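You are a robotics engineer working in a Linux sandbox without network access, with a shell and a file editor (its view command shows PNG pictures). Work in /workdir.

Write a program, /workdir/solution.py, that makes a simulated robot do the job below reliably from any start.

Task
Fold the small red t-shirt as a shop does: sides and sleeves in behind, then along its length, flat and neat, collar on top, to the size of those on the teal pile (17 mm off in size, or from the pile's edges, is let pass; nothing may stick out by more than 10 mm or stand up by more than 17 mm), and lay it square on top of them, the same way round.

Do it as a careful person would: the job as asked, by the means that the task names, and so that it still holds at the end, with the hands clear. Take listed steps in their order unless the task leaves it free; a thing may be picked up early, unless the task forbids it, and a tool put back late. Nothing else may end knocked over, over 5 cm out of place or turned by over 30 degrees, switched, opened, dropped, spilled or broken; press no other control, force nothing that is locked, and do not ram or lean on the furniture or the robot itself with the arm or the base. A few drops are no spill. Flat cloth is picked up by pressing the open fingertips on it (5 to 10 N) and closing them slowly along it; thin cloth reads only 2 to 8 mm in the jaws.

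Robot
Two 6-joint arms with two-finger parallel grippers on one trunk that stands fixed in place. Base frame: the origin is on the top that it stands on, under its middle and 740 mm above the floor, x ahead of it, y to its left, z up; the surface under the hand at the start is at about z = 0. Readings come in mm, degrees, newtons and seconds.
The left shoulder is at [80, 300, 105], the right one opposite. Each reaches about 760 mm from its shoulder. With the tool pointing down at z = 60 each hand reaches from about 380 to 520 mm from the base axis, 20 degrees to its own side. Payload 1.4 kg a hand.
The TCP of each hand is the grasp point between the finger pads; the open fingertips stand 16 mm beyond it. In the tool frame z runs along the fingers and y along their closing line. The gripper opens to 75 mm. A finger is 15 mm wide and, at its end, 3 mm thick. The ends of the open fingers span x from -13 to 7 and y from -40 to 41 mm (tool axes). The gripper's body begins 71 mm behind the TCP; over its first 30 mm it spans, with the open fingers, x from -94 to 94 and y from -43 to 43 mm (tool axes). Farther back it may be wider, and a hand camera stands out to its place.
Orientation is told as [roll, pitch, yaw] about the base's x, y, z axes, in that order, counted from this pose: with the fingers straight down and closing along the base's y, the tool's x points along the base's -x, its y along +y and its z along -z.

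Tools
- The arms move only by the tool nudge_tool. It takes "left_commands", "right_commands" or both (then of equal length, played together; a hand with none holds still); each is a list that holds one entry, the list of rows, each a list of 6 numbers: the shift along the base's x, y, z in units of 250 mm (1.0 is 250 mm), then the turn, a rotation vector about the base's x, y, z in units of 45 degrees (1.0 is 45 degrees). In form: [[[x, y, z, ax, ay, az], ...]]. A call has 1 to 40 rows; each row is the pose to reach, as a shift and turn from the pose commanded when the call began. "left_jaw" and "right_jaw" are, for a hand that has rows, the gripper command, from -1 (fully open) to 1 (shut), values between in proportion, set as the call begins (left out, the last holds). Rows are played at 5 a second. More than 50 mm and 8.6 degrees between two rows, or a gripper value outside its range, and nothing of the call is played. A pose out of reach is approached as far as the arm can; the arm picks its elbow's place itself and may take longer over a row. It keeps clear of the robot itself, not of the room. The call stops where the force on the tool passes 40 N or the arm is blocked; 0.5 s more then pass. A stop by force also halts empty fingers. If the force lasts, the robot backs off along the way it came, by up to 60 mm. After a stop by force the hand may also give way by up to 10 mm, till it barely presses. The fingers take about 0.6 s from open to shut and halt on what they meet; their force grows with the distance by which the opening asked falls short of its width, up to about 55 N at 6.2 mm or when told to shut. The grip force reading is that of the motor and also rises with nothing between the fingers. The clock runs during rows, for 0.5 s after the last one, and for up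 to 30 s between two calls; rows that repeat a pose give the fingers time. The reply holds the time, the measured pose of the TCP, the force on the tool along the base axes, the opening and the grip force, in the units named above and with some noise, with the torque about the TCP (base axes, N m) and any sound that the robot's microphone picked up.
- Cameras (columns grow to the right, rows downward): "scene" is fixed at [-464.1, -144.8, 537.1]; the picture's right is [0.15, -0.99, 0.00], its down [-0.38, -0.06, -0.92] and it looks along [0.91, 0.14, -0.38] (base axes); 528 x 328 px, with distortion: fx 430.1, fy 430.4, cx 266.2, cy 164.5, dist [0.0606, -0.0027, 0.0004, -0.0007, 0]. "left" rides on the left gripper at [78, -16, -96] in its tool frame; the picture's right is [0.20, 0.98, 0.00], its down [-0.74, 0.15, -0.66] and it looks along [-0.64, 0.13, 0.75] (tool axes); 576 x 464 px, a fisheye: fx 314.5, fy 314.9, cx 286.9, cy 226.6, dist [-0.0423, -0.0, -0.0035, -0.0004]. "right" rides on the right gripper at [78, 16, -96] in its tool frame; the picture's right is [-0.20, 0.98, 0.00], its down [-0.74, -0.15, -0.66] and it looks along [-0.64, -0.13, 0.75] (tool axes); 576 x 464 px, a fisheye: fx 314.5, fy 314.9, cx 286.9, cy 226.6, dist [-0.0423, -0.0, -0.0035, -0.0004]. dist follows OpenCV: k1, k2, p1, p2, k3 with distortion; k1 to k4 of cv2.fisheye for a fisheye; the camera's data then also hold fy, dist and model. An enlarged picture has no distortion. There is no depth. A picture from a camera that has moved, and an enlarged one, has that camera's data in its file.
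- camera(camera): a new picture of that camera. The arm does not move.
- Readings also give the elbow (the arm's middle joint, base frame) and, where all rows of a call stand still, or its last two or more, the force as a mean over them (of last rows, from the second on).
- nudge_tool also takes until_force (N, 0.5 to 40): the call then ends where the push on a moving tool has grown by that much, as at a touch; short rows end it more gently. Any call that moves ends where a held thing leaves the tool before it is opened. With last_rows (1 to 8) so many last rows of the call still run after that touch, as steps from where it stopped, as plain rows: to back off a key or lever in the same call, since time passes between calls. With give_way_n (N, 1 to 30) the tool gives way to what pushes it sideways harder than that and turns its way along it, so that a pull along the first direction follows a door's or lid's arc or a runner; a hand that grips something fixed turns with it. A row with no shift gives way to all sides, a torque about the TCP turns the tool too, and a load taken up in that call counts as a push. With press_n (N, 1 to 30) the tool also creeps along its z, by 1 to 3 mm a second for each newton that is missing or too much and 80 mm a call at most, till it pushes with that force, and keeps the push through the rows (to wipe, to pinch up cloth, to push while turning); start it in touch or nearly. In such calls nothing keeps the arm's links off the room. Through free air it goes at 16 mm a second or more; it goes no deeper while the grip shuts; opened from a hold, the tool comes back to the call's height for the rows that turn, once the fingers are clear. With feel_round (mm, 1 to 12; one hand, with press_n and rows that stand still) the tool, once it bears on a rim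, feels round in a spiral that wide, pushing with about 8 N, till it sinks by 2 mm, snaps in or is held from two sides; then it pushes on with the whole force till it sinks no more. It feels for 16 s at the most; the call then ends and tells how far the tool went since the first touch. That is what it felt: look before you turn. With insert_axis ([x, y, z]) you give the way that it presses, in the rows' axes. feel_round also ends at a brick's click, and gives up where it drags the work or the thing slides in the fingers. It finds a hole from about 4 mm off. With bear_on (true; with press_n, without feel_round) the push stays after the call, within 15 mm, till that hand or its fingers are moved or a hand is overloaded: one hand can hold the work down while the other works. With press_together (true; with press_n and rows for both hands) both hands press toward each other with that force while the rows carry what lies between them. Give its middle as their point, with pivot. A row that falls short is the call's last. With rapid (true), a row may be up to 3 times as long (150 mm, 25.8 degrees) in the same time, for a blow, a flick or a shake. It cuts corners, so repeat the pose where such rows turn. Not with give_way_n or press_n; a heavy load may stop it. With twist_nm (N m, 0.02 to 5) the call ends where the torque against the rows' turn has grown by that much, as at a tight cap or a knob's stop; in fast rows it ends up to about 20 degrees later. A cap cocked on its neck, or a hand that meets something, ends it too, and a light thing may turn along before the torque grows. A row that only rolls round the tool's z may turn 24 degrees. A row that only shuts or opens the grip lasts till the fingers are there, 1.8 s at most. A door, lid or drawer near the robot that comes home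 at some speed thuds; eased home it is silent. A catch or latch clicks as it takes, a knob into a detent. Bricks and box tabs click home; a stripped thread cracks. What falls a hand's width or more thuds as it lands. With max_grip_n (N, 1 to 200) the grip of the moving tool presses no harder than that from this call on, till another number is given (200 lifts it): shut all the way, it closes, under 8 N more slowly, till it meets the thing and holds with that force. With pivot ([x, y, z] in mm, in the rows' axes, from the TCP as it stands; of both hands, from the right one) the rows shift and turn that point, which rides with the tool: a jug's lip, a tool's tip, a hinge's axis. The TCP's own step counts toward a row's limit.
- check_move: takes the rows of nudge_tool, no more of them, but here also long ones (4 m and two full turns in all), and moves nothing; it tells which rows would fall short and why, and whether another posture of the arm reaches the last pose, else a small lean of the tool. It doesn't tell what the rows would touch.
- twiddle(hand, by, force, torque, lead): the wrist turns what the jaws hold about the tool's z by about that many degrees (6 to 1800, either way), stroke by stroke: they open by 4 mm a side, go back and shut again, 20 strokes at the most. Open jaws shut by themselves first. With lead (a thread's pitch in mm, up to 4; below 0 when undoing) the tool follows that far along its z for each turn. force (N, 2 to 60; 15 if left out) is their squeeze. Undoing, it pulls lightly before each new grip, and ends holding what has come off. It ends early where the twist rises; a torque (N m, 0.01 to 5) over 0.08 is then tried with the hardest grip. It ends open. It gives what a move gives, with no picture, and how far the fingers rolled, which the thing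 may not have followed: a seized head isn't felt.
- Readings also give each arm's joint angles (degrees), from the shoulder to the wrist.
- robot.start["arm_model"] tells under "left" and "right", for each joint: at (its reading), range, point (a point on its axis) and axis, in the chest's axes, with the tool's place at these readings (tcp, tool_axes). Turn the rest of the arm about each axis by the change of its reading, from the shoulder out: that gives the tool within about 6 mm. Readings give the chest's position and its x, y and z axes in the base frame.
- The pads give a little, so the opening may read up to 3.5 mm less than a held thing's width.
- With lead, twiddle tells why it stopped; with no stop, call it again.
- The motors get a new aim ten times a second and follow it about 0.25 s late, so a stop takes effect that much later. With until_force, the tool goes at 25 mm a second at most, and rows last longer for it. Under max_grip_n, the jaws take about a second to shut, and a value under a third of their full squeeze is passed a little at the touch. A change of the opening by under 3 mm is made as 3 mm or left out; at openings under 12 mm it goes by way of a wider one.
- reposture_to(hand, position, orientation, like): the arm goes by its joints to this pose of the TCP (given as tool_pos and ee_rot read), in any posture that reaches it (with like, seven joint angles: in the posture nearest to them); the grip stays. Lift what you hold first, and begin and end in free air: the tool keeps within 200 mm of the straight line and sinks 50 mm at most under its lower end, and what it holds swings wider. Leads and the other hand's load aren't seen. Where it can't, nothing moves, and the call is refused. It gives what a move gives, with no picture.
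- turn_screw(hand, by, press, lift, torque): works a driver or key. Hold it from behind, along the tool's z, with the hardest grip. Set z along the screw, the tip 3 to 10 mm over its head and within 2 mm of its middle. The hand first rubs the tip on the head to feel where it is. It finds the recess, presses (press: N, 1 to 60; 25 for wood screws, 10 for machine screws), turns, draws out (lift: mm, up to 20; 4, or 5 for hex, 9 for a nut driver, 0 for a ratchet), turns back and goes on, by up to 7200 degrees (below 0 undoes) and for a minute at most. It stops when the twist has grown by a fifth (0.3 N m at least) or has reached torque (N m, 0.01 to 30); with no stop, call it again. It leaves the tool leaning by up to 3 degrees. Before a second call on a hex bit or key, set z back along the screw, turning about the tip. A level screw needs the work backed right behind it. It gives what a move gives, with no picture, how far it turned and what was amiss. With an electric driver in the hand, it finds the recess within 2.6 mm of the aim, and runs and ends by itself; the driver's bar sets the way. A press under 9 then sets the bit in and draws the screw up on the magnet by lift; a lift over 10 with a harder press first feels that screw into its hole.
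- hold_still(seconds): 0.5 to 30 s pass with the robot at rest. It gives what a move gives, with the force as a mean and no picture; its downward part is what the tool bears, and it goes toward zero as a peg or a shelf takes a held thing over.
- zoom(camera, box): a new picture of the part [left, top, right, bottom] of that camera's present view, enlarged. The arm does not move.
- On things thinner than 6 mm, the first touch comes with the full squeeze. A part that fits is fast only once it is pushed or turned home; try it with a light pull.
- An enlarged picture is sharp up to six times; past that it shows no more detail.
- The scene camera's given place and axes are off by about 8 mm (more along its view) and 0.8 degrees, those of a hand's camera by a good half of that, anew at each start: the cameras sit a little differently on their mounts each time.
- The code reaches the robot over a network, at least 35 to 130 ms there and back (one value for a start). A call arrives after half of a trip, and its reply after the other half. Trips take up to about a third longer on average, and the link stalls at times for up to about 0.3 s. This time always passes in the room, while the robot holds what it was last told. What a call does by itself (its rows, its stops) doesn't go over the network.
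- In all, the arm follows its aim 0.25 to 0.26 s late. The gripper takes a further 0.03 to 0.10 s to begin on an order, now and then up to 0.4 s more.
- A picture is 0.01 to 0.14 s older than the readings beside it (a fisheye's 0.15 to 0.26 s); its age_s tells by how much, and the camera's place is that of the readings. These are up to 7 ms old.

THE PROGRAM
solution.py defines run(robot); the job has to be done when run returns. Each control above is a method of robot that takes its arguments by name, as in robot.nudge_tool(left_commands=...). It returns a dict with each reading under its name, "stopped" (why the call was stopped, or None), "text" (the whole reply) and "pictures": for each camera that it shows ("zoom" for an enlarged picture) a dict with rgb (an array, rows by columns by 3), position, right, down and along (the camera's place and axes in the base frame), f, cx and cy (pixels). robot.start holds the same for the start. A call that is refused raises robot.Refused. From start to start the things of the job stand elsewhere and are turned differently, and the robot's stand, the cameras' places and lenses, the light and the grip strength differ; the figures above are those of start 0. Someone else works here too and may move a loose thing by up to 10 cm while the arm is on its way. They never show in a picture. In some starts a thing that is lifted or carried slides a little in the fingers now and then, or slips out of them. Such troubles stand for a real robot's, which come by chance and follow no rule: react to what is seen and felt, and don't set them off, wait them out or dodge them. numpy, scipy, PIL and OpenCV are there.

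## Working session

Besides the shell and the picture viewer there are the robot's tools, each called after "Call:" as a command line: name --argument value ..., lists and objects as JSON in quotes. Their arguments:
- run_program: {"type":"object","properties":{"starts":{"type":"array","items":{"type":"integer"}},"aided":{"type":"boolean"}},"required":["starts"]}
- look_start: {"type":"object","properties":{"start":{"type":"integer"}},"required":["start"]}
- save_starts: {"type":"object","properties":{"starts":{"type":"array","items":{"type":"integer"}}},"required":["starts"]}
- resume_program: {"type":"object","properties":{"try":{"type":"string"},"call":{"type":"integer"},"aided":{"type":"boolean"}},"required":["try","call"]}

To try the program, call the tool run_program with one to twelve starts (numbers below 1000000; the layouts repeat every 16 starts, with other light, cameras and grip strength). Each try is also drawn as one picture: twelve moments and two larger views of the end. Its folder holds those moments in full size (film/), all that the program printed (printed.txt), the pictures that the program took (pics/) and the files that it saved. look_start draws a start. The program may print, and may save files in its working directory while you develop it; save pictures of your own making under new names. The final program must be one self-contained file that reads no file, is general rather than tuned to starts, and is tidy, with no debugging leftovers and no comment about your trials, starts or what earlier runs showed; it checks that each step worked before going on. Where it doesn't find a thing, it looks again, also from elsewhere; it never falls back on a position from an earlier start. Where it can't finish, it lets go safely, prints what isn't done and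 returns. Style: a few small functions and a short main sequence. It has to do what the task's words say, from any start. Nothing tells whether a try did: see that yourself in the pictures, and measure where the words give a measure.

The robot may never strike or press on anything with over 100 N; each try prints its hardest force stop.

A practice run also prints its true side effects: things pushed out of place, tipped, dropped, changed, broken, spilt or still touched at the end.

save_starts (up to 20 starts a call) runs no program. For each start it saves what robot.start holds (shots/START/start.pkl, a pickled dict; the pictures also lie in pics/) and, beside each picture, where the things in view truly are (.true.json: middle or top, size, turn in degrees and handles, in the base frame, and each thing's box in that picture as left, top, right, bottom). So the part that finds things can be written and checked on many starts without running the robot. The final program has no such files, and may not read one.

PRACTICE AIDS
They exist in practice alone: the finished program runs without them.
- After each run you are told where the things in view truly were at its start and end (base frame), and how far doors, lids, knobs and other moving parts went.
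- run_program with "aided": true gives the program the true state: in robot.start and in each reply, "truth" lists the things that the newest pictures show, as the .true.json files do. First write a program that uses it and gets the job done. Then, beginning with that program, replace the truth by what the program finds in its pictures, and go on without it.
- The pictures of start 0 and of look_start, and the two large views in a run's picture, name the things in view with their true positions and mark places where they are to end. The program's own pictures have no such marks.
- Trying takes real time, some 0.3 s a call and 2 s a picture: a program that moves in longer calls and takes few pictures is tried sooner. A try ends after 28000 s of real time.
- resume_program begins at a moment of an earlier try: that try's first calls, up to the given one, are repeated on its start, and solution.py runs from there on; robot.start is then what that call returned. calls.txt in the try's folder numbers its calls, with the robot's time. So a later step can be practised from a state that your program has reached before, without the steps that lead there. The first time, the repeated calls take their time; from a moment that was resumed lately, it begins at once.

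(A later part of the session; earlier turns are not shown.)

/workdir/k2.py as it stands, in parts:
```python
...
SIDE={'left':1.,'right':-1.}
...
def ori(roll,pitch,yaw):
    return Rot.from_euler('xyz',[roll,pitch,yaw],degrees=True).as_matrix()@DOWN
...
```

Call:
run_program --starts '[0,2,4,6,8,10,11,13,15]' --aided true

```text
start 0: the program ran to its end; ended at 142 s after 126 calls; force stops 0; side effects: none; picture: runs/011_start0/film.png
truly, at the start (base frame, mm): small red t-shirt middle [280.0, -151.0, 43.0], its own corners (two of the hem, then the upper outer ends) [[295.0, -118.0, 8.0], [293.0, -178.0, 7.0], [319.0, -238.0, 7.0], [232.0, -107.0, 7.0]], the middle of its top edge [279.0, -184.0, 59.0], 17% lying open; shallow washing basket middle [285.0, -160.0, 28.0], turned 98.0 degrees; folded teal t-shirt middle [255.0, 566.0, 31.0], turned 121.0 degrees; folded teal t-shirt middle [253.0, 577.0, 10.0], turned 118.0 degrees
truly, at the end (base frame, mm): small red t-shirt middle [280.0, -151.0, 43.0], its own corners (two of the hem, then the upper outer ends) [[295.0, -118.0, 8.0], [293.0, -178.0, 7.0], [319.0, -238.0, 7.0], [232.0, -107.0, 7.0]], the middle of its top edge [279.0, -184.0, 59.0], 17% lying open; shallow washing basket middle [285.0, -160.0, 28.0], turned 98.0 degrees; folded teal t-shirt middle [255.0, 566.0, 31.0], turned 121.0 degrees; folded teal t-shirt middle [253.0, 577.0, 10.0], turned 118.0 degrees
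0 -15 -90 left hand would fall short: row 11, 12, 13, 14 (row 11: the arm would meet the robot's body; short by 4.0 mm and 0.0 degrees; no clear posture reaches the last pose from here)
CHECK 0 -15 90 left hand would fall short: row 12, 13, 14 (row 12: the arm would meet the robot's body; short by 18.0 mm and 0.0 degrees; no clear posture reaches the last pose from here)
CHECK 0 0 0 left hand would fall short: row 8, 9, 10, 11, 12, 13, 14 (row 8: the arm would meet the robot's body; short by 12.0 mm and 0.0 degrees; no clear posture reaches the last pose from here)
CHECK 0 0 -90 left hand would fall short: row 10, 11, 12, 13, 14 (row 10: the arm would meet the robot's body; short by 6.0 mm and 0.0 degrees; no clear posture reaches the last pose from here)
CHECK 0 0 90 left hand would fall short: row 11, 12, 13, 14 (row 11: the arm would meet the robot's body; short by 16.0 mm and 0.0 degrees; no clear posture reaches the last pose from here)
CHECK 0 15 0 left hand would fall short: row 6, 7, 8, 9, 10, 11, 12, 13, 14 (row 6: the arm would meet the robot's body; short by 11.0 mm and 0.0 degrees; no clear posture reaches the last pose from here)
CHECK 0 15 -90 left hand would fall short: row 10, 11, 12, 13, 14 (row 10: the arm would meet the robot's body; short by 7.0 mm and 0.0 degrees; no clear posture reaches the last pose from here)
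CHECK 0 15 90 left hand would fall short: row 11, 12, 13, 14 (row 11: the arm would meet the robot's body; short by 14.0 mm and 0.0 degrees; no clear posture reaches the last pose from here)
#71 t=117.2 real 1 | l 248,180,66 0,0,-32 F-1,2,0 w0.0 g42
#72 t=118.1 real 1 | l 253,178,37 0,0,-32 F1,-2,2 w0.0 g43
#73 t=121.1 real 2 | l 252,178,17 0,0,-33 F1,0,5 w0.0 g42
#75 t=122.3 real 1 | l 250,181,61 0,1,-33 F-1,0,-1 w0.0 g42
#76 t=123.9 real 1 | l 420,149,75 0,-1,-23 F-6,3,-2 w0.0 g42
#77 t=124.7 real 1 | l 421,152,38 0,0,-22 F5,-3,1 w0.0 g42
#78 t=127.7 real 3 | l 421,152,16 0,0,-22 F2,-2,4 w0.0 g42
#80 t=129.0 real 2 | l 418,152,59 0,1,-23 F-5,3,-2 w0.0 g42
#81 t=130.6 real 2 | l 441,329,72 0,-10,4 F0,0,0 w0.0 g42
#82 t=131.4 real 1 | l 439,329,39 0,-11,5 F0,0,1 w0.0 g42
#83 t=134.4 real 3 | l 443,329,17 0,-11,5 F0,0,4 w0.0 g42
#85 t=135.6 real 1 | l 439,331,58 0,-9,5 F-4,-1,-2 w0.0 g42
#86 t=137.4 real 2 | l 304,200,72 0,-25,-22 F3,-1,2 w0.0 g43
#87 t=138.2 real 1 | l 297,201,36 0,-25,-23 F2,-1,2 w0.0 g43
#88 t=141.2 real 3 | l 302,198,22 0,-25,-23 F-2,2,5 w0.0 g42
#90 t=142.4 real 1 | l 302,199,62 0,-25,-23 F0,1,-2 w0.0 g42

start 2: the program ran to its end; ended at 137 s after 90 calls; force stops 0; side effects: none; picture: runs/011_start2/film.png
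truly, at the start (base frame, mm): small red t-shirt middle [303.0, -112.0, 43.0], its own corners (two of the hem, then the upper outer ends) [[319.0, -81.0, 8.0], [315.0, -140.0, 7.0], [339.0, -201.0, 7.0], [256.0, -67.0, 7.0]], the middle of its top edge [301.0, -146.0, 59.0], 16% lying open; shallow washing basket middle [307.0, -122.0, 28.0], turned 96.0 degrees; folded teal t-shirt middle [254.0, 532.0, 31.0], turned 107.0 degrees; folded teal t-shirt middle [252.0, 536.0, 10.0], turned 104.0 degrees
truly, at the end (base frame, mm): small red t-shirt middle [303.0, -112.0, 43.0], its own corners (two of the hem, then the upper outer ends) [[319.0, -81.0, 8.0], [315.0, -140.0, 7.0], [339.0, -201.0, 7.0], [256.0, -67.0, 7.0]], the middle of its top edge [301.0, -146.0, 59.0], 16% lying open; shallow washing basket middle [307.0, -122.0, 28.0], turned 96.0 degrees; folded teal t-shirt middle [254.0, 532.0, 31.0], turned 107.0 degrees; folded teal t-shirt middle [252.0, 536.0, 10.0], turned 104.0 degrees
,0 w75.0 g0 | r 451,-298,225 28,0,-57 F-2,2,-1 w75.0 g0
#31 t=49.4 real 4 | l 347,189,234 -17,-33,-10 F-1,0,-1 w75.0 g0 | r 428,-332,318 -46,17,70 F1,0,2 w75.0 g0
#34 t=53.6 real 3 | l 398,359,256 -42,-19,110 F1,0,0 w75.0 g0 | r 366,-258,258 -38,-35,44 F1,1,1 w75.0 g0
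#37 t=58.7 real 5 | l 234,592,148 -20,-11,114 F1,1,3 w75.0 g0 | r 375,-474,226 28,-6,-118 F0,0,-1 w75.0 g0
#40 t=64.8 real 4 | l 290,578,242 -37,0,142 F-1,1,0 w75.0 g0 | r 393,-412,220 -50,-17,89 F0,-1,1 w75.0 g0
#43 t=68.7 real 3 | l 361,283,130 -50,-26,51 F1,0,0 w75.0 g0 | r 369,-218,228 -20,1,114 F-1,-1,-1 w75.0 g0
#46 t=74.1 real 4 | l 459,157,245 -34,22,62 F-2,0,-3 w75.0 g0 | r 433,-290,388 45,-36,-61 F-2,0,-2 w75.0 g0
#49 t=80.2 real 5 | l 438,154,319 70,-19,-113 F1,0,1 w75.0 g0 | r 395,-263,208 -22,-28,66 F1,0,1 w75.0 g0
#52 t=85.6 real 4 | l 363,562,317 56,1,-43 F-1,0,-2 w75.0 g0 | r 276,-438,233 26,4,-108 F0,0,0 w75.0 g0
#55 t=91.4 real 4 | l 495,488,144 -68,4,118 F0,1,2 w75.0 g0 | r 438,-183,374 43,19,-67 F3,-1,5 w75.0 g0
#58 t=95.5 real 3 | l 485,388,159 10,-27,48 F-3,1,-2 w75.0 g0 | r 329,-359,236 63,-1,-86 F2,0,2 w75.0 g0
#61 t=100.9 real 4 | l 252,138,168 31,-12,-122 F0,-1,1 w75.0 g0 | r 447,-341,215 -6,-35,13 F-1,0,-1 w75.0 g0
#64 t=105.0 real 3 | l 392,512,223 73,-12,-76 F0,1,1 w75.0 g0 | r 448,-197,286 67,-41,-55 F1,-1,1 w75.0 g0
#67 t=107.6 real 2 | l 328,338,350 43,-27,-65 F-1,2,-1 w75.0 g0 | r 381,-290,262 -11,-69,8 F1,-1,1 w75.0 g0
#70 t=110.3 real 2 | l 330,299,151 0,-10,0 F-3,2,-2 w75.0 g0 | r 250,-400,217 -1,-40,-27 F0,3,-3 w75.0 g0
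#71 t=111.9 real 2 | l 252,178,74 0,0,-32 F2,-1,1 w0.0 g42
#72 t=112.7 real 1 | l 249,178,36 0,0,-32 F3,-2,1 w0.0 g42
#73 t=115.7 real 3 | l 250,179,16 0,0,-32 F0,-1,5 w0.0 g42
#75 t=116.8 real 1 | l 249,182,65 0,0,-32 F-1,0,-1 w0.0 g42
#76 t=118.4 real 1 | l 422,147,71 0,0,-23 F-6,3,-3 w0.0 g43
#77 t=119.2 real 1 | l 421,150,38 0,0,-22 F2,-1,2 w0.0 g42
#78 t=122.1 real 2 | l 421,150,16 0,0,-22 F0,0,4 w0.0 g42
#80 t=123.3 real 1 | l 419,151,54 0,1,-23 F-4,2,-2 w0.0 g42
#81 t=124.8 real 2 | l 441,328,73 0,-10,4 F4,-1,1 w0.0 g42
#82 t=125.6 real 1 | l 439,332,40 0,-11,4 F3,1,0 w0.0 g42
#83 t=128.6 real 2 | l 443,333,16 0,-11,4 F0,-1,4 w0.0 g42
#85 t=129.7 real 1 | l 439,330,60 0,-10,4 F-1,-1,-1 w0.0 g42
#86 t=131.5 real 2 | l 301,201,74 0,-25,-22 F2,0,2 w0.0 g42
#87 t=132.3 real 1 | l 301,200,34 0,-25,-22 F1,0,2 w0.0 g42
#88 t=135.3 real 3 | l 308,196,15 0,-25,-22 F-2,1,6 w0.0 g42
#90 t=136.6 real 1 | l 301,201,63 0,-25,-23 F-3,0,-2 w0.0 g42

start 4: the program ran to its end; ended at 139 s after 90 calls; force stops 0; side effects: none; picture: runs/011_start4/film.png
truly, at the start (base frame, mm): small red t-shirt middle [298.0, -172.0, 43.0], its own corners (two of the hem, then the upper outer ends) [[300.0, -136.0, 8.0], [321.0, -192.0, 7.0], [368.0, -238.0, 7.0], [237.0, -150.0, 7.0]], the middle of its top edge [311.0, -203.0, 59.0], 16% lying open; shallow washing basket middle [307.0, -179.0, 28.0], turned 121.0 degrees; folded teal t-shirt middle [213.0, 532.0, 31.0], turned 66.0 degrees; folded teal t-shirt middle [219.0, 534.0, 10.0], turned 63.0 degrees
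truly, at the end (base frame, mm): small red t-shirt middle [298.0, -172.0, 43.0], its own corners (two of the hem, then the upper outer ends) [[300.0, -136.0, 8.0], [321.0, -192.0, 7.0], [368.0, -238.0, 7.0], [237.0, -150.0, 7.0]], the middle of its top edge [311.0, -203.0, 59.0], 16% lying open; shallow washing basket middle [307.0, -179.0, 28.0], turned 121.0 degrees; folded teal t-shirt middle [213.0, 532.0, 31.0], turned 66.0 degrees; folded teal t-shirt middle [219.0, 534.0, 10.0], turned 63.0 degrees
9,108 F1,0,1 w75.1 g0 | r 450,-298,223 27,0,-57 F-2,1,-1 w75.1 g0
#31 t=50.2 real 4 | l 346,191,234 -17,-33,-10 F0,1,-1 w75.1 g0 | r 428,-331,317 -46,17,70 F1,0,1 w75.1 g0
#34 t=54.5 real 3 | l 398,356,255 -42,-19,110 F2,0,2 w75.1 g0 | r 364,-257,260 -38,-35,44 F1,1,1 w75.1 g0
#37 t=59.6 real 3 | l 232,592,147 -20,-11,114 F1,-1,0 w75.1 g0 | r 375,-476,226 28,-6,-117 F-3,3,-4 w75.1 g0
#40 t=65.7 real 5 | l 291,579,244 -38,0,141 F0,1,0 w75.1 g0 | r 393,-414,220 -51,-17,89 F1,-1,1 w75.1 g0
#43 t=69.6 real 3 | l 361,282,130 -50,-26,52 F1,1,1 w75.1 g0 | r 368,-216,229 -19,1,114 F-1,0,-2 w75.1 g0
#46 t=75.1 real 4 | l 458,158,244 -34,22,62 F-2,0,-2 w75.1 g0 | r 434,-289,387 45,-36,-61 F1,1,2 w75.1 g0
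#49 t=81.3 real 4 | l 438,154,318 69,-19,-113 F1,0,0 w75.1 g0 | r 397,-266,208 -22,-28,66 F1,0,1 w75.1 g0
#52 t=86.8 real 4 | l 362,561,317 57,1,-43 F-1,0,0 w75.1 g0 | r 276,-436,233 26,4,-108 F1,0,0 w75.1 g0
#55 t=92.7 real 4 | l 496,489,145 -68,3,117 F1,-1,1 w75.1 g0 | r 436,-185,373 43,19,-67 F-2,-1,-2 w75.1 g0
#58 t=96.6 real 3 | l 485,387,159 9,-27,49 F-1,-1,-2 w75.1 g0 | r 330,-357,235 63,0,-86 F1,0,1 w75.1 g0
#61 t=102.3 real 3 | l 250,139,170 30,-12,-122 F0,0,1 w75.1 g0 | r 447,-344,216 -6,-36,13 F-5,0,-5 w75.1 g0
#64 t=106.5 real 4 | l 391,510,222 73,-12,-76 F1,-1,2 w75.1 g0 | r 450,-195,286 67,-41,-56 F1,0,0 w75.1 g0
#67 t=109.2 real 2 | l 332,340,346 43,-27,-65 F0,0,-2 w75.1 g0 | r 380,-290,263 -12,-69,9 F0,-1,1 w75.1 g0
#70 t=111.9 real 2 | l 331,298,156 0,-11,0 F-2,1,-1 w75.1 g0 | r 250,-400,216 -1,-39,-27 F0,2,-4 w75.1 g0
#71 t=113.5 real 1 | l 247,180,66 0,0,-32 F2,0,1 w0.0 g37
#72 t=114.3 real 1 | l 251,180,36 0,1,-32 F1,0,2 w0.0 g37
#73 t=117.3 real 3 | l 250,179,16 0,1,-32 F1,0,4 w0.0 g36
#75 t=118.5 real 1 | l 251,182,61 0,0,-32 F0,-1,-1 w0.0 g37
#76 t=120.1 real 1 | l 418,149,74 0,-1,-23 F1,-1,-1 w0.0 g37
#77 t=120.9 real 1 | l 422,151,37 0,0,-22 F2,0,1 w0.0 g37
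#78 t=123.9 real 3 | l 422,151,15 0,0,-22 F2,-1,5 w0.0 g37
#80 t=125.1 real 1 | l 416,152,56 0,1,-23 F0,0,-2 w0.0 g38
#81 t=126.7 real 1 | l 442,327,71 0,-10,4 F3,0,1 w0.0 g37
#82 t=127.5 real 1 | l 440,331,39 0,-11,5 F4,0,1 w0.0 g37
#83 t=130.5 real 3 | l 443,331,17 0,-11,5 F0,0,5 w0.0 g37
#85 t=131.7 real 1 | l 439,331,58 0,-9,5 F0,-1,-3 w0.0 g37
#86 t=133.5 real 2 | l 300,199,74 0,-25,-23 F1,1,1 w0.0 g37
#87 t=134.3 real 1 | l 300,200,36 0,-26,-23 F2,-1,2 w0.0 g37
#88 t=137.3 real 2 | l 306,196,19 0,-26,-23 F-2,2,5 w0.0 g37
#90 t=138.5 real 1 | l 301,200,64 0,-25,-23 F-1,0,-1 w0.0 g37

start 6: the program ran to its end; ended at 135 s after 90 calls; force stops 0; side effects: none; picture: runs/011_start6/film.png
truly, at the start (base frame, mm): small red t-shirt middle [339.0, -100.0, 43.0], its own corners (two of the hem, then the upper outer ends) [[369.0, -81.0, 8.0], [337.0, -131.0, 7.0], [328.0, -195.0, 7.0], [321.0, -38.0, 7.0]], the middle of its top edge [322.0, -129.0, 59.0], 16% lying open; shallow washing basket middle [339.0, -111.0, 28.0], turned 67.0 degrees; folded teal t-shirt middle [366.0, 617.0, 31.0], turned 105.0 degrees; folded teal t-shirt middle [363.0, 619.0, 10.0], turned 103.0 degrees
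truly, at the end (base frame, mm): small red t-shirt middle [339.0, -100.0, 43.0], its own corners (two of the hem, then the upper outer ends) [[369.0, -81.0, 8.0], [337.0, -131.0, 7.0], [328.0, -195.0, 7.0], [321.0, -38.0, 7.0]], the middle of its top edge [322.0, -129.0, 59.0], 16% lying open; shallow washing basket middle [339.0, -111.0, 28.0], turned 67.0 degrees; folded teal t-shirt middle [363.0, 619.0, 10.0], turned 103.0 degrees
75.1 g0 | r 450,-298,223 28,0,-57 F-2,1,-2 w75.1 g0
#31 t=49.0 real 4 | l 348,190,235 -17,-34,-10 F-1,1,-1 w75.1 g0 | r 428,-332,318 -47,17,70 F1,0,2 w75.1 g0
#34 t=53.2 real 3 | l 397,356,254 -42,-19,110 F1,0,1 w75.1 g0 | r 365,-258,258 -37,-35,44 F1,1,1 w75.1 g0
#37 t=58.1 real 4 | l 233,593,146 -20,-11,114 F0,-2,-1 w75.1 g0 | r 374,-473,226 28,-6,-118 F0,2,-1 w75.1 g0
#40 t=64.1 real 4 | l 292,578,247 -38,0,142 F-1,-1,-2 w75.1 g0 | r 394,-414,221 -50,-17,89 F2,0,1 w75.1 g0
#43 t=67.9 real 4 | l 359,282,129 -49,-26,51 F1,1,0 w75.1 g0 | r 368,-217,229 -20,1,113 F-2,-2,-2 w75.1 g0
#46 t=73.3 real 4 | l 459,157,245 -35,22,62 F0,0,-1 w75.1 g0 | r 435,-290,384 45,-36,-60 F-3,2,-5 w75.1 g0
#49 t=79.3 real 4 | l 437,155,318 69,-19,-113 F1,0,1 w75.1 g0 | r 396,-266,210 -22,-28,66 F1,-1,1 w75.1 g0
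#52 t=84.6 real 5 | l 363,562,317 57,1,-43 F-1,0,-2 w75.1 g0 | r 276,-436,234 26,4,-108 F0,1,-2 w75.1 g0
#55 t=90.4 real 5 | l 496,488,145 -68,3,118 F0,-2,1 w75.1 g0 | r 435,-184,372 43,20,-67 F-2,0,-2 w75.1 g0
#58 t=94.2 real 3 | l 485,388,157 10,-28,49 F-1,0,-1 w75.1 g0 | r 331,-359,234 63,0,-86 F2,-2,2 w75.1 g0
#61 t=99.6 real 5 | l 250,138,170 31,-11,-122 F0,0,-1 w75.1 g0 | r 447,-341,217 -5,-36,13 F-1,-1,-1 w75.1 g0
#64 t=103.6 real 4 | l 392,512,226 73,-12,-76 F-1,-1,1 w75.1 g0 | r 451,-195,286 67,-41,-55 F1,-1,0 w75.1 g0
#67 t=106.2 real 2 | l 330,338,345 43,-27,-65 F-1,1,-2 w75.1 g0 | r 380,-291,261 -13,-68,10 F1,-1,0 w75.1 g0
#70 t=108.7 real 2 | l 330,300,153 0,-11,0 F3,0,1 w75.1 g0 | r 249,-400,217 0,-40,-28 F2,1,0 w75.1 g0
#71 t=110.3 real 1 | l 250,180,69 0,0,-32 F1,0,2 w0.0 g42
#72 t=111.0 real 1 | l 250,179,36 0,0,-32 F4,-2,0 w0.0 g41
#73 t=114.0 real 3 | l 250,179,17 0,0,-32 F0,1,5 w0.0 g41
#75 t=115.1 real 1 | l 248,182,62 0,0,-33 F-1,0,-1 w0.0 g42
#76 t=116.8 real 1 | l 419,148,73 0,0,-23 F-6,3,-3 w0.0 g41
#77 t=117.5 real 1 | l 421,151,38 0,0,-23 F4,-2,1 w0.0 g42
#78 t=120.5 real 2 | l 421,151,16 0,0,-22 F2,-2,5 w0.0 g41
#80 t=121.5 real 1 | l 418,151,56 0,1,-22 F-1,0,-3 w0.0 g41
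#81 t=123.1 real 1 | l 442,329,74 0,-10,4 F-1,0,-1 w0.0 g42
#82 t=123.8 real 1 | l 440,330,40 0,-10,4 F-1,0,0 w0.0 g41
#83 t=126.8 real 3 | l 444,330,17 0,-10,5 F0,0,4 w0.0 g41
#85 t=128.0 real 1 | l 439,329,58 0,-10,5 F-5,0,-2 w0.0 g42
#86 t=129.8 real 2 | l 302,202,74 0,-25,-22 F4,-1,2 w0.0 g42
#87 t=130.5 real 1 | l 300,199,37 0,-26,-23 F1,0,2 w0.0 g41
#88 t=133.5 real 3 | l 308,195,20 0,-26,-23 F-2,1,4 w0.0 g42
#90 t=134.6 real 1 | l 300,200,62 0,-25,-23 F0,0,-2 w0.0 g42

start 8: the program ran to its end; ended at 143 s after 90 calls; force stops 0; side effects: none; picture: runs/011_start8/film.png
truly, at the start (base frame, mm): small red t-shirt middle [308.0, -176.0, 43.0], its own corners (two of the hem, then the upper outer ends) [[308.0, -140.0, 8.0], [333.0, -194.0, 7.0], [382.0, -236.0, 7.0], [246.0, -158.0, 7.0]], the middle of its top edge [323.0, -206.0, 59.0], 17% lying open; shallow washing basket middle [317.0, -182.0, 28.0], turned 125.0 degrees; folded teal t-shirt middle [214.0, 612.0, 31.0], turned 108.0 degrees; folded teal t-shirt middle [212.0, 617.0, 10.0], turned 105.0 degrees
truly, at the end (base frame, mm): small red t-shirt middle [308.0, -176.0, 43.0], its own corners (two of the hem, then the upper outer ends) [[308.0, -140.0, 8.0], [333.0, -194.0, 7.0], [382.0, -236.0, 7.0], [246.0, -158.0, 7.0]], the middle of its top edge [323.0, -206.0, 59.0], 17% lying open; shallow washing basket middle [317.0, -182.0, 28.0], turned 125.0 degrees
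08 F1,0,0 w75.0 g0 | r 450,-297,225 28,0,-57 F-2,2,-1 w75.0 g0
#31 t=51.7 real 4 | l 349,190,234 -17,-33,-10 F-2,1,-1 w75.0 g0 | r 429,-331,315 -46,17,70 F1,1,0 w75.0 g0
#34 t=56.1 real 4 | l 398,356,255 -42,-19,111 F1,-1,1 w75.0 g0 | r 364,-258,260 -38,-35,44 F0,0,2 w75.0 g0
#37 t=61.3 real 4 | l 233,592,147 -20,-11,114 F0,-1,0 w75.0 g0 | r 374,-474,225 28,-6,-118 F0,1,0 w75.0 g0
#40 t=67.5 real 4 | l 289,579,245 -38,0,142 F2,3,3 w75.0 g0 | r 393,-414,220 -50,-17,89 F1,-2,0 w75.0 g0
#43 t=71.6 real 3 | l 359,279,130 -49,-26,51 F0,0,1 w75.0 g0 | r 368,-217,229 -20,1,114 F0,-1,-2 w75.0 g0
#46 t=77.3 real 4 | l 460,161,244 -34,23,63 F-2,0,-1 w75.0 g0 | r 434,-288,385 45,-36,-61 F-1,1,-2 w75.0 g0
#49 t=83.7 real 4 | l 438,154,318 70,-19,-114 F1,0,1 w75.0 g0 | r 396,-266,209 -22,-29,66 F1,0,1 w75.0 g0
#52 t=89.4 real 4 | l 362,561,316 56,1,-43 F-1,0,-2 w75.0 g0 | r 277,-437,235 26,4,-108 F1,1,0 w75.0 g0
#55 t=95.4 real 5 | l 497,489,145 -68,3,118 F0,0,0 w75.0 g0 | r 435,-184,370 42,20,-67 F-2,-1,-2 w75.0 g0
#58 t=99.5 real 3 | l 485,388,157 10,-27,49 F-4,0,-2 w75.0 g0 | r 331,-360,236 63,0,-86 F2,-1,1 w75.0 g0
#61 t=105.2 real 4 | l 250,140,169 30,-12,-122 F1,0,2 w75.0 g0 | r 448,-340,215 -6,-36,13 F-2,0,-1 w75.0 g0
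#64 t=109.4 real 4 | l 393,510,227 73,-12,-76 F1,-1,0 w75.0 g0 | r 450,-195,287 67,-41,-56 F2,-1,1 w75.0 g0
#67 t=112.4 real 2 | l 328,338,343 42,-27,-65 F-1,1,-2 w75.0 g0 | r 382,-290,262 -12,-69,9 F0,0,0 w75.0 g0
#70 t=115.3 real 2 | l 333,299,154 0,-11,0 F1,1,1 w75.0 g0 | r 250,-400,218 -1,-40,-28 F1,1,-1 w75.0 g0
#71 t=116.9 real 1 | l 250,180,69 0,1,-32 F2,0,2 w0.0 g38
#72 t=117.8 real 1 | l 250,180,36 0,0,-32 F3,-1,0 w0.0 g38
#73 t=120.8 real 2 | l 249,179,16 0,0,-33 F1,1,4 w0.0 g38
#75 t=122.2 real 1 | l 250,181,62 0,1,-32 F-3,0,-2 w0.0 g38
#76 t=123.9 real 1 | l 418,151,71 0,0,-23 F-6,3,-3 w0.0 g37
#77 t=124.7 real 1 | l 422,149,38 0,0,-23 F0,0,2 w0.0 g38
#78 t=127.7 real 2 | l 422,149,16 0,0,-23 F3,-2,5 w0.0 g38
#80 t=129.1 real 1 | l 416,150,58 0,1,-23 F-6,3,-2 w0.0 g38
#81 t=130.8 real 1 | l 442,330,70 0,-10,5 F-2,0,0 w0.0 g38
#82 t=131.6 real 1 | l 442,331,41 0,-11,5 F2,0,2 w0.0 g37
#83 t=134.7 real 3 | l 446,331,16 0,-10,5 F-1,0,5 w0.0 g38
#85 t=136.0 real 1 | l 440,330,58 0,-9,5 F-1,0,-2 w0.0 g38
#86 t=137.8 real 1 | l 302,200,73 0,-25,-22 F4,0,3 w0.0 g38
#87 t=138.6 real 1 | l 299,200,38 0,-25,-23 F1,1,2 w0.0 g38
#88 t=141.7 real 3 | l 307,196,17 0,-25,-23 F-2,2,3 w0.0 g37
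#90 t=143.0 real 1 | l 299,201,65 0,-25,-23 F0,1,-3 w0.0 g38

start 10: the program ran to its end; ended at 138 s after 90 calls; force stops 0; side effects: none; picture: runs/011_start10/film.png
truly, at the start (base frame, mm): small red t-shirt middle [350.0, -124.0, 43.0], its own corners (two of the hem, then the upper outer ends) [[372.0, -95.0, 8.0], [359.0, -153.0, 7.0], [373.0, -216.0, 7.0], [311.0, -72.0, 7.0]], the middle of its top edge [344.0, -156.0, 59.0], 17% lying open; shallow washing basket middle [354.0, -134.0, 28.0], turned 88.0 degrees; folded teal t-shirt middle [366.0, 503.0, 31.0], turned 85.0 degrees; folded teal t-shirt middle [368.0, 516.0, 10.0], turned 83.0 degrees
truly, at the end (base frame, mm): small red t-shirt middle [350.0, -124.0, 43.0], its own corners (two of the hem, then the upper outer ends) [[372.0, -95.0, 8.0], [359.0, -153.0, 7.0], [373.0, -216.0, 7.0], [311.0, -72.0, 7.0]], the middle of its top edge [344.0, -156.0, 59.0], 17% lying open; folded teal t-shirt middle [366.0, 503.0, 31.0], turned 85.0 degrees; folded teal t-shirt middle [368.0, 516.0, 10.0], turned 83.0 degrees; shallow washing basket middle [354.0, -134.0, 28.0], turned 88.0 degrees
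1,-1,1 w75.0 g0 | r 450,-298,224 28,0,-57 F-2,0,-1 w75.0 g0
#31 t=50.0 real 4 | l 347,189,233 -17,-33,-9 F0,0,-1 w75.0 g0 | r 429,-332,316 -46,17,70 F2,0,1 w75.0 g0
#34 t=54.3 real 4 | l 399,357,256 -42,-19,110 F1,-1,1 w75.0 g0 | r 364,-257,259 -38,-34,44 F1,0,2 w75.0 g0
#37 t=59.4 real 4 | l 232,592,147 -20,-11,114 F0,0,1 w75.0 g0 | r 375,-474,227 28,-6,-117 F-1,1,-2 w75.0 g0
#40 t=65.5 real 4 | l 291,578,246 -38,0,142 F0,0,-1 w75.0 g0 | r 393,-416,219 -51,-17,89 F0,-1,1 w75.0 g0
#43 t=69.4 real 3 | l 360,281,130 -49,-26,51 F1,1,0 w75.0 g0 | r 367,-214,230 -20,1,113 F-2,-2,-3 w75.0 g0
#46 t=74.9 real 4 | l 458,159,244 -34,22,63 F-2,0,-1 w75.0 g0 | r 434,-290,386 45,-36,-60 F-1,0,-1 w75.0 g0
#49 t=81.0 real 4 | l 438,155,318 70,-19,-113 F1,1,1 w75.0 g0 | r 396,-265,207 -22,-29,65 F2,0,1 w75.0 g0
#52 t=86.5 real 4 | l 362,562,317 56,1,-43 F-1,-1,-2 w75.0 g0 | r 279,-437,235 26,4,-108 F0,0,0 w75.0 g0
#55 t=92.4 real 5 | l 496,489,145 -68,3,118 F2,0,1 w75.0 g0 | r 435,-185,371 42,19,-67 F0,-1,0 w75.0 g0
#58 t=96.3 real 3 | l 483,389,156 10,-27,48 F-3,0,-2 w75.0 g0 | r 332,-359,236 63,0,-86 F0,0,2 w75.0 g0
#61 t=101.8 real 4 | l 251,137,172 31,-12,-122 F0,0,1 w75.0 g0 | r 446,-341,215 -6,-36,13 F-1,0,-2 w75.0 g0
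#64 t=106.0 real 3 | l 392,511,225 73,-12,-76 F0,0,1 w75.0 g0 | r 450,-196,284 67,-41,-55 F2,0,1 w75.0 g0
#67 t=108.6 real 2 | l 332,336,343 42,-27,-65 F0,1,-1 w75.0 g0 | r 381,-289,265 -12,-69,9 F1,0,0 w75.0 g0
#70 t=111.3 real 2 | l 328,300,155 0,-11,0 F1,0,1 w75.0 g0 | r 250,-402,215 -1,-40,-27 F2,-1,2 w75.0 g0
#71 t=112.9 real 1 | l 251,180,68 0,1,-32 F2,-1,1 w0.0 g38
#72 t=113.7 real 1 | l 249,179,37 0,0,-32 F1,0,1 w0.0 g38
#73 t=116.7 real 2 | l 248,179,16 0,0,-33 F1,-1,4 w0.0 g38
#75 t=117.9 real 1 | l 248,181,62 0,0,-32 F-2,2,-1 w0.0 g38
#76 t=119.5 real 1 | l 419,147,74 0,-1,-23 F-6,2,-2 w0.0 g38
#77 t=120.3 real 1 | l 421,151,36 0,0,-22 F-7,3,-1 w0.0 g38
#78 t=123.2 real 2 | l 422,151,16 0,0,-22 F3,-1,5 w0.0 g38
#80 t=124.4 real 1 | l 418,150,57 0,1,-22 F-5,3,-2 w0.0 g38
#81 t=126.0 real 1 | l 440,330,73 0,-10,4 F5,1,1 w0.0 g38
#82 t=126.8 real 1 | l 441,332,39 0,-10,5 F-5,-1,1 w0.0 g38
#83 t=129.8 real 3 | l 445,332,18 0,-10,4 F0,-1,4 w0.0 g38
#85 t=131.0 real 1 | l 439,331,56 0,-9,4 F-3,-1,-2 w0.0 g38
#86 t=132.8 real 2 | l 302,199,78 0,-25,-22 F3,1,2 w0.0 g38
#87 t=133.9 real 1 | l 300,199,35 0,-26,-23 F0,1,3 w0.0 g38
#88 t=136.9 real 3 | l 306,197,23 0,-26,-23 F-4,2,4 w0.0 g38
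#90 t=138.0 real 1 | l 299,198,63 0,-25,-23 F-2,1,-2 w0.0 g38

start 11: the program ran to its end; ended at 134 s after 90 calls; force stops 0; side effects: none; picture: runs/011_start11/film.png
truly, at the start (base frame, mm): small red t-shirt middle [389.0, -114.0, 43.0], its own corners (two of the hem, then the upper outer ends) [[421.0, -99.0, 8.0], [383.0, -144.0, 7.0], [365.0, -206.0, 7.0], [379.0, -49.0, 7.0]], the middle of its top edge [368.0, -140.0, 59.0], 16% lying open; shallow washing basket middle [387.0, -124.0, 28.0], turned 59.0 degrees; folded teal t-shirt middle [282.0, 559.0, 31.0], turned 96.0 degrees; folded teal t-shirt middle [280.0, 564.0, 10.0], turned 94.0 degrees
truly, at the end (base frame, mm): small red t-shirt middle [389.0, -114.0, 43.0], its own corners (two of the hem, then the upper outer ends) [[421.0, -99.0, 8.0], [383.0, -144.0, 7.0], [365.0, -206.0, 7.0], [379.0, -49.0, 7.0]], the middle of its top edge [368.0, -140.0, 59.0], 16% lying open; shallow washing basket middle [387.0, -124.0, 28.0], turned 59.0 degrees; folded teal t-shirt middle [282.0, 559.0, 31.0], turned 96.0 degrees; folded teal t-shirt middle [280.0, 564.0, 10.0], turned 94.0 degrees
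9,108 F0,0,0 w75.0 g0 | r 449,-299,223 27,0,-57 F-3,0,-2 w75.0 g0
#31 t=48.8 real 5 | l 348,190,234 -17,-34,-10 F0,1,0 w75.0 g0 | r 428,-332,317 -46,17,70 F1,0,1 w75.0 g0
#34 t=53.0 real 4 | l 398,357,255 -42,-19,110 F2,0,0 w75.0 g0 | r 365,-257,260 -38,-35,44 F1,1,2 w75.0 g0
#37 t=57.9 real 5 | l 233,590,146 -20,-11,114 F0,-1,-1 w75.0 g0 | r 375,-474,226 28,-6,-117 F-1,2,-2 w75.0 g0
#40 t=63.9 real 4 | l 290,580,245 -38,0,142 F0,0,-1 w75.0 g0 | r 394,-413,220 -51,-17,89 F0,0,0 w75.0 g0
#43 t=67.7 real 3 | l 361,282,132 -50,-26,51 F0,1,1 w75.0 g0 | r 368,-216,229 -20,1,113 F-1,-1,-2 w75.0 g0
#46 t=73.0 real 4 | l 457,158,242 -34,22,63 F-2,1,-2 w75.0 g0 | r 434,-291,387 46,-36,-61 F2,-1,2 w75.0 g0
#49 t=79.0 real 4 | l 437,154,319 70,-19,-114 F1,0,1 w75.0 g0 | r 394,-264,209 -22,-29,66 F0,0,1 w75.0 g0
#52 t=84.4 real 4 | l 364,561,318 56,1,-43 F0,-1,-1 w75.0 g0 | r 278,-438,233 26,4,-108 F1,0,0 w75.0 g0
#55 t=90.2 real 5 | l 495,488,144 -68,3,118 F0,0,0 w75.0 g0 | r 437,-183,370 43,20,-67 F-1,1,-2 w75.0 g0
#58 t=93.9 real 3 | l 484,390,160 10,-28,48 F-1,1,-1 w75.0 g0 | r 330,-358,234 63,0,-86 F1,0,1 w75.0 g0
#61 t=99.3 real 5 | l 250,139,168 30,-12,-122 F1,0,2 w75.0 g0 | r 447,-342,218 -6,-36,13 F-2,0,-1 w75.0 g0
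#64 t=103.3 real 3 | l 392,510,225 73,-12,-76 F1,0,0 w75.0 g0 | r 449,-196,285 66,-41,-55 F0,-1,1 w75.0 g0
#67 t=105.8 real 2 | l 332,336,344 43,-27,-65 F0,0,-1 w75.0 g0 | r 380,-288,263 -11,-69,9 F0,0,1 w75.0 g0
#70 t=108.4 real 2 | l 331,300,155 0,-11,0 F0,-1,0 w75.0 g0 | r 251,-401,217 -1,-40,-26 F2,0,1 w75.0 g0
#71 t=109.9 real 2 | l 248,179,67 0,0,-32 F2,0,2 w0.0 g39
#72 t=110.7 real 1 | l 248,179,36 0,0,-32 F0,0,0 w0.0 g39
#73 t=113.6 real 2 | l 248,179,16 0,0,-32 F0,-1,7 w0.0 g39
#75 t=114.9 real 1 | l 247,181,62 0,0,-32 F-1,0,-3 w0.0 g40
#76 t=116.4 real 1 | l 418,149,74 0,-1,-23 F-6,1,-1 w0.0 g39
#77 t=117.2 real 1 | l 422,149,37 0,0,-23 F0,-1,2 w0.0 g40
#78 t=120.2 real 2 | l 423,150,16 0,0,-23 F2,-2,5 w0.0 g39
#80 t=121.3 real 1 | l 419,150,57 0,1,-23 F-2,1,-2 w0.0 g39
#81 t=122.8 real 1 | l 441,331,74 0,-10,4 F2,0,1 w0.0 g40
#82 t=123.6 real 1 | l 440,331,40 0,-10,5 F2,0,1 w0.0 g40
#83 t=126.5 real 3 | l 444,331,16 0,-10,5 F-1,0,5 w0.0 g38
#85 t=127.6 real 1 | l 439,330,57 0,-10,5 F0,1,-2 w0.0 g40
#86 t=129.4 real 2 | l 302,200,74 0,-25,-22 F2,-1,2 w0.0 g39
#87 t=130.1 real 1 | l 300,200,36 0,-26,-23 F1,0,2 w0.0 g39
#88 t=133.1 real 3 | l 308,196,16 0,-26,-23 F-1,1,4 w0.0 g39
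#90 t=134.2 real 1 | l 298,200,65 0,-24,-23 F0,1,-1 w0.0 g40

start 13: the program ran to its end; ended at 139 s after 90 calls; force stops 0; side effects: none; picture: runs/011_start13/film.png
truly, at the start (base frame, mm): small red t-shirt middle [347.0, -228.0, 43.0], its own corners (two of the hem, then the upper outer ends) [[378.0, -211.0, 8.0], [343.0, -259.0, 7.0], [329.0, -322.0, 7.0], [333.0, -165.0, 7.0]], the middle of its top edge [328.0, -256.0, 59.0], 17% lying open; shallow washing basket middle [346.0, -239.0, 28.0], turned 63.0 degrees; folded teal t-shirt middle [342.0, 481.0, 31.0], turned 84.0 degrees; folded teal t-shirt middle [344.0, 495.0, 10.0], turned 82.0 degrees
truly, at the end (base frame, mm): small red t-shirt middle [347.0, -228.0, 43.0], its own corners (two of the hem, then the upper outer ends) [[378.0, -211.0, 8.0], [343.0, -259.0, 7.0], [329.0, -322.0, 7.0], [333.0, -165.0, 7.0]], the middle of its top edge [328.0, -256.0, 59.0], 17% lying open; folded teal t-shirt middle [342.0, 481.0, 31.0], turned 84.0 degrees; shallow washing basket middle [346.0, -239.0, 28.0], turned 63.0 degrees; folded teal t-shirt middle [344.0, 495.0, 10.0], turned 82.0 degrees
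,9,108 F1,0,1 w75.0 g0 | r 449,-301,224 27,0,-57 F0,0,0 w75.0 g0
#31 t=50.3 real 4 | l 346,188,233 -17,-33,-10 F0,1,-1 w75.0 g0 | r 429,-330,317 -46,17,70 F1,0,0 w75.0 g0
#34 t=54.7 real 3 | l 398,358,254 -42,-19,110 F1,-1,1 w75.0 g0 | r 363,-258,259 -38,-35,44 F2,0,1 w75.0 g0
#37 t=59.8 real 4 | l 235,592,146 -20,-11,114 F0,-1,-1 w75.0 g0 | r 375,-474,224 27,-6,-118 F-1,2,-1 w75.0 g0
#40 t=66.1 real 5 | l 289,578,246 -38,0,142 F0,0,0 w75.0 g0 | r 393,-414,221 -50,-16,89 F1,-1,1 w75.0 g0
#43 t=69.9 real 3 | l 359,282,131 -50,-26,51 F0,1,0 w75.0 g0 | r 368,-214,232 -20,0,114 F0,-2,-2 w75.0 g0
#46 t=75.5 real 4 | l 458,158,244 -34,22,63 F-1,1,-1 w75.0 g0 | r 432,-291,383 45,-36,-60 F-1,0,-2 w75.0 g0
#49 t=81.6 real 5 | l 439,154,318 70,-19,-113 F-1,1,-1 w75.0 g0 | r 399,-266,209 -22,-29,66 F1,1,1 w75.0 g0
#52 t=87.2 real 4 | l 364,561,316 56,1,-43 F0,0,-1 w75.0 g0 | r 275,-436,232 26,4,-108 F0,1,0 w75.0 g0
#55 t=93.1 real 4 | l 495,492,145 -68,3,118 F0,0,1 w75.0 g0 | r 436,-184,370 42,20,-67 F-1,-1,-2 w75.0 g0
#58 t=97.0 real 3 | l 485,388,158 10,-27,49 F-2,0,-1 w75.0 g0 | r 332,-358,239 64,-1,-87 F1,0,1 w75.0 g0
#61 t=102.5 real 3 | l 251,137,170 30,-12,-122 F0,0,0 w75.0 g0 | r 446,-341,216 -6,-35,14 F-2,0,-1 w75.0 g0
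#64 t=106.6 real 3 | l 392,516,228 73,-12,-76 F1,0,0 w75.0 g0 | r 450,-196,284 67,-41,-55 F0,0,1 w75.0 g0
#67 t=109.4 real 2 | l 330,330,342 43,-27,-65 F0,1,-2 w75.0 g0 | r 382,-291,264 -12,-69,9 F0,1,2 w75.0 g0
#70 t=112.0 real 2 | l 329,303,155 0,-10,-1 F0,0,1 w75.0 g0 | r 248,-400,215 0,-40,-28 F1,0,1 w75.0 g0
#71 t=113.7 real 1 | l 248,181,68 0,0,-32 F-2,2,0 w0.0 g40
#72 t=114.4 real 1 | l 248,181,35 0,0,-32 F0,0,2 w0.0 g40
#73 t=117.4 real 2 | l 248,180,16 0,0,-32 F2,-1,5 w0.0 g40
#75 t=118.6 real 1 | l 250,181,61 0,0,-32 F-1,0,-2 w0.0 g41
#76 t=120.2 real 1 | l 419,149,75 0,0,-23 F-6,2,-3 w0.0 g41
#77 t=121.3 real 1 | l 422,149,35 0,0,-22 F5,-2,1 w0.0 g39
#78 t=124.3 real 3 | l 421,149,15 0,0,-22 F2,-2,6 w0.0 g40
#80 t=125.6 real 1 | l 417,153,52 0,1,-22 F-2,0,-1 w0.0 g40
#81 t=127.2 real 2 | l 440,328,79 0,-10,4 F5,0,2 w0.0 g40
#82 t=128.2 real 1 | l 442,329,40 0,-11,4 F0,0,1 w0.0 g40
#83 t=131.2 real 3 | l 446,330,15 0,-11,4 F0,0,4 w0.0 g40
#85 t=132.4 real 1 | l 440,329,55 0,-9,5 F3,0,0 w0.0 g40
#86 t=134.2 real 2 | l 300,201,76 0,-26,-23 F2,-1,1 w0.0 g41
#87 t=135.2 real 1 | l 299,200,38 0,-25,-23 F0,1,2 w0.0 g40
#88 t=138.2 real 3 | l 309,196,18 0,-25,-23 F0,0,1 w0.0 g40
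#90 t=139.4 real 1 | l 298,202,67 0,-24,-22 F-1,1,-2 w0.0 g40

start 15: the program ran to its end; ended at 136 s after 90 calls; force stops 0; side effects: none; picture: runs/011_start15/film.png
truly, at the start (base frame, mm): small red t-shirt middle [385.0, -186.0, 43.0], its own corners (two of the hem, then the upper outer ends) [[389.0, -151.0, 8.0], [407.0, -208.0, 7.0], [450.0, -255.0, 7.0], [325.0, -161.0, 7.0]], the middle of its top edge [395.0, -218.0, 59.0], 17% lying open; shallow washing basket middle [393.0, -193.0, 28.0], turned 118.0 degrees; folded teal t-shirt middle [363.0, 583.0, 31.0], turned 78.0 degrees; folded teal t-shirt middle [366.0, 594.0, 10.0], turned 75.0 degrees
truly, at the end (base frame, mm): small red t-shirt middle [385.0, -186.0, 43.0], its own corners (two of the hem, then the upper outer ends) [[389.0, -151.0, 8.0], [407.0, -208.0, 7.0], [450.0, -255.0, 7.0], [325.0, -161.0, 7.0]], the middle of its top edge [395.0, -218.0, 59.0], 17% lying open; shallow washing basket middle [393.0, -193.0, 28.0], turned 118.0 degrees; folded teal t-shirt middle [363.0, 583.0, 31.0], turned 78.0 degrees; folded teal t-shirt middle [366.0, 594.0, 10.0], turned 75.0 degrees
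,9,108 F1,0,1 w75.0 g0 | r 451,-297,225 27,0,-57 F-2,1,-1 w75.0 g0
#31 t=49.3 real 4 | l 347,190,233 -17,-33,-10 F0,1,-1 w75.0 g0 | r 428,-331,318 -46,17,70 F2,0,1 w75.0 g0
#34 t=53.5 real 3 | l 397,356,254 -42,-19,110 F1,0,2 w75.0 g0 | r 365,-258,258 -38,-34,44 F1,0,0 w75.0 g0
#37 t=58.6 real 3 | l 232,591,149 -19,-11,114 F2,4,3 w75.0 g0 | r 374,-473,225 28,-7,-118 F-1,0,-1 w75.0 g0
#40 t=64.6 real 5 | l 292,578,244 -38,0,141 F-1,0,-1 w75.0 g0 | r 393,-414,221 -50,-17,89 F0,0,1 w75.0 g0
#43 t=68.4 real 3 | l 361,284,128 -50,-26,52 F1,1,1 w75.0 g0 | r 370,-216,228 -20,1,114 F0,0,-1 w75.0 g0
#46 t=73.8 real 4 | l 456,158,246 -34,22,62 F-2,0,-2 w75.0 g0 | r 434,-290,388 46,-36,-61 F-1,0,-2 w75.0 g0
#49 t=79.8 real 5 | l 438,155,319 70,-19,-113 F0,-1,1 w75.0 g0 | r 395,-265,207 -23,-28,66 F-1,-2,0 w75.0 g0
#52 t=85.2 real 4 | l 364,559,318 56,1,-43 F0,-2,0 w75.0 g0 | r 277,-437,232 26,5,-108 F1,0,-1 w75.0 g0
#55 t=91.0 real 4 | l 494,490,144 -68,3,118 F0,-1,0 w75.0 g0 | r 438,-182,374 43,19,-67 F-1,-1,-3 w75.0 g0
#58 t=95.0 real 3 | l 485,387,158 10,-27,48 F-4,1,-1 w75.0 g0 | r 330,-359,236 63,0,-86 F0,0,0 w75.0 g0
#61 t=100.5 real 3 | l 250,142,169 30,-12,-122 F1,-1,1 w75.0 g0 | r 447,-342,214 -6,-36,13 F-5,1,-4 w75.0 g0
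#64 t=104.5 real 3 | l 390,510,223 73,-12,-76 F0,0,1 w75.0 g0 | r 449,-195,287 67,-41,-55 F0,0,1 w75.0 g0
#67 t=107.1 real 2 | l 335,337,345 43,-27,-65 F0,2,-2 w75.0 g0 | r 380,-291,262 -12,-69,9 F1,0,0 w75.0 g0
#70 t=109.7 real 2 | l 328,298,154 0,-11,0 F1,1,2 w75.0 g0 | r 250,-401,216 -1,-40,-27 F0,2,0 w75.0 g0
#71 t=111.2 real 1 | l 249,181,71 0,0,-32 F0,0,1 w0.0 g39
#72 t=112.0 real 1 | l 251,180,36 0,0,-32 F1,0,1 w0.0 g40
#73 t=115.0 real 3 | l 251,180,16 0,0,-33 F1,0,5 w0.0 g39
#75 t=116.1 real 1 | l 248,180,61 0,0,-33 F0,1,-2 w0.0 g40
#76 t=117.7 real 1 | l 420,151,74 0,0,-23 F-6,3,-2 w0.0 g39
#77 t=118.4 real 1 | l 422,150,38 0,0,-22 F-3,1,0 w0.0 g39
#78 t=121.4 real 3 | l 423,149,16 0,0,-22 F3,-1,4 w0.0 g40
#80 t=122.5 real 1 | l 418,152,58 0,1,-22 F-5,2,-1 w0.0 g39
#81 t=124.1 real 2 | l 441,329,73 0,-10,4 F3,0,0 w0.0 g39
#82 t=124.8 real 1 | l 442,330,38 0,-11,5 F2,0,1 w0.0 g40
#83 t=127.8 real 3 | l 446,331,18 0,-11,5 F0,0,4 w0.0 g39
#85 t=128.9 real 1 | l 437,329,58 0,-9,5 F0,0,-3 w0.0 g39
#86 t=130.7 real 1 | l 302,202,74 0,-25,-22 F3,0,2 w0.0 g39
#87 t=131.4 real 1 | l 302,199,37 0,-26,-23 F-1,1,1 w0.0 g39
#88 t=134.4 real 2 | l 307,197,24 0,-26,-23 F-4,2,6 w0.0 g39
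#90 t=135.5 real 1 | l 300,198,61 0,-25,-23 F0,1,-1 w0.0 g39
```

```bash
cd /workdir; grep CHECK runs/011_start0/printed.txt | python3 -c "
import sys,re
for l in sys.stdin:
    w=l.split(); m=re.search(r'row (\d+)',l); print(w[1],w[2],w[3],'min r',260-15*(int(m.group(1))-2) if m else 65, end=' | ')
"
cat > feat.py <<'EOF'
import numpy as np, cv2, pickle, sys
from k2 import *
from vis import *
def rays(pic,uv):
    x=(uv[:,0]-pic['cx'])/pic['f']; y=(uv[:,1]-pic['cy'])/pic.get('fy',pic['f']); r=np.hypot(x,y)+1e-9; k=pic['dist']
    if pic['model']=='fisheye':
        t=r.copy()
        for _ in range(8): t=r/(1+t*t*(k[0]+t*t*(k[1]+t*t*(k[2]+t*t*k[3]))))
    else:
        u=r.copy()
        for _ in range(8): u=r/(1+k[0]*u*u+k[1]*u**4)
        t=np.arctan(u)
    return np.c_[np.sin(t)*x/r,np.sin(t)*y/r,np.cos(t)]
if __name__=='__main__':
  for st in sys.argv[1:]:
    L=pickle.load(open(f'runs/011_start{st}/log.pkl','rb'))
    sift=cv2.SIFT_create(1500,contrastThreshold=.015)
    V=[]
    masks={}
    for h in SIDE:
        a=np.array([e['pic']['rgb'].mean(2) for e in L if e['cam']==h and e[h+'_width']>70])
        m=(np.percentile(a,85,axis=0)>np.percentile(a,15,axis=0)+45)&(np.percentile(a,70,axis=0)>75)
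        masks[h]=cv2.erode(cv2.morphologyEx(m.astype(np.uint8),cv2.MORPH_CLOSE,np.ones((5,5))),np.ones((9,9)))
    Image.fromarray(np.hstack(list(masks.values()))*255).save('v/mask.png')
    for e in L:
        h=e['cam']; p=e['pic']
        if h!='scene' and e[h+'_width']<70: continue
        kp,d=sift.detectAndCompute(cv2.cvtColor(p['rgb'],cv2.COLOR_RGB2GRAY),masks.get(h))
        uv=np.array([k.pt for k in kp]); d=np.sqrt(d/d.sum(1,keepdims=True))
        V.append(dict(h=h,uv=uv,ray=rays(p,uv),d=d,c=np.array(p['position']),C=np.c_[p['right'],p['down'],p['along']],q=None if h=='scene' else np.array(e[h+'_joint angles'])[[0,1,3,4,5,6]],
           tp=None if h=='scene' else np.array(e[h+'_tool_pos']),tR=None if h=='scene' else ori(*e[h+'_ee_rot'])))
    M={}
    for i in range(len(V)):
        for j in range(i):
            a,b=V[i],V[j]; S=a['d']@b['d'].T
            k=S.argmax(1); top=np.partition(S,-2,axis=1)[:,-2:]; dd=np.sqrt(np.maximum(2-2*top,0))
            ok=(dd[:,1]<.78*dd[:,0])&(S.argmax(0)[k]==np.arange(len(k)))
            ia=np.where(ok)[0]; ib=k[ok]
            if len(ia)<10: continue
            ra=a['ray'][ia]@a['C'].T; rb=b['ray'][ib]@b['C'].T; t=a['c']-b['c']; t/=np.linalg.norm(t)+1e-9
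            ok=np.abs((np.cross(ra,rb)@t))<.2; ia=ia[ok]; ib=ib[ok]
            if len(ia)<10: continue
            E,inl=cv2.findEssentialMat(a['ray'][ia,:2]/a['ray'][ia,2:],b['ray'][ib,:2]/b['ray'][ib,2:],np.eye(3),cv2.RANSAC,.999,.005)
            if inl is None or inl.sum()<14: continue
            inl=inl.ravel()>0; M[i,j]=(ia[inl],ib[inl])
    for v in V: del v['d']
    print(st,len(V),len(M),sum(len(m[0]) for m in M.values()),'cross',sum(len(m[0]) for (i,j),m in M.items() if V[i]['h']!=V[j]['h']),'scene',sum(len(m[0]) for (i,j),m in M.items() if j==0))
    pickle.dump((V,M),open(f'v/feat{st}.pkl','wb'))
EOF
time python3 feat.py 0 2 4 6 8 10 11 13 15
```

```text
-70 -30 0 min r 110 | -70 -30 -90 min r 155 | -70 -30 90 min r 155 | -70 -15 0 min r 140 | -70 -15 -90 min r 155 | -70 -15 90 min r 155 | -70 0 0 min r 170 | -70 0 -90 min r 170 | -70 0 90 min r 170 | -70 15 0 min r 200 | -70 15 -90 min r 185 | -70 15 90 min r 200 | -35 -30 0 min r 110 | -35 -30 -90 min r 95 | -35 -30 90 min r 125 | -35 -15 0 min r 140 | -35 -15 -90 min r 125 | -35 -15 90 min r 140 | -35 0 0 min r 170 | -35 0 -90 min r 140 | -35 0 90 min r 155 | -35 15 0 min r 200 | -35 15 -90 min r 140 | -35 15 90 min r 170 | 0 -30 0 min r 110 | 0 -30 -90 min r 95 | 0 -30 90 min r 95 | 0 -15 0 min r 140 | 0 -15 -90 min r 125 | 0 -15 90 min r 110 | 0 0 0 min r 170 | 0 0 -90 min r 140 | 0 0 90 min r 125 | 0 15 0 min r 200 | 0 15 -90 min r 140 | 0 15 90 min r 125 | 0 47 477 15994 cross 3036 scene 475
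2 47 610 27896 cross 5744 scene 0
4 47 543 24377 cross 4528 scene 0
6 47 545 22938 cross 4077 scene 0
8 47 438 18563 cross 2461 scene 0
10 47 584 27518 cross 5137 scene 0
11 47 477 18902 cross 3768 scene 0
13 47 548 25530 cross 4334 scene 14
15 47 545 22538 cross 4540 scene 0
real	7m18.141s
user	12m42.587s
sys	0m18.780s
```

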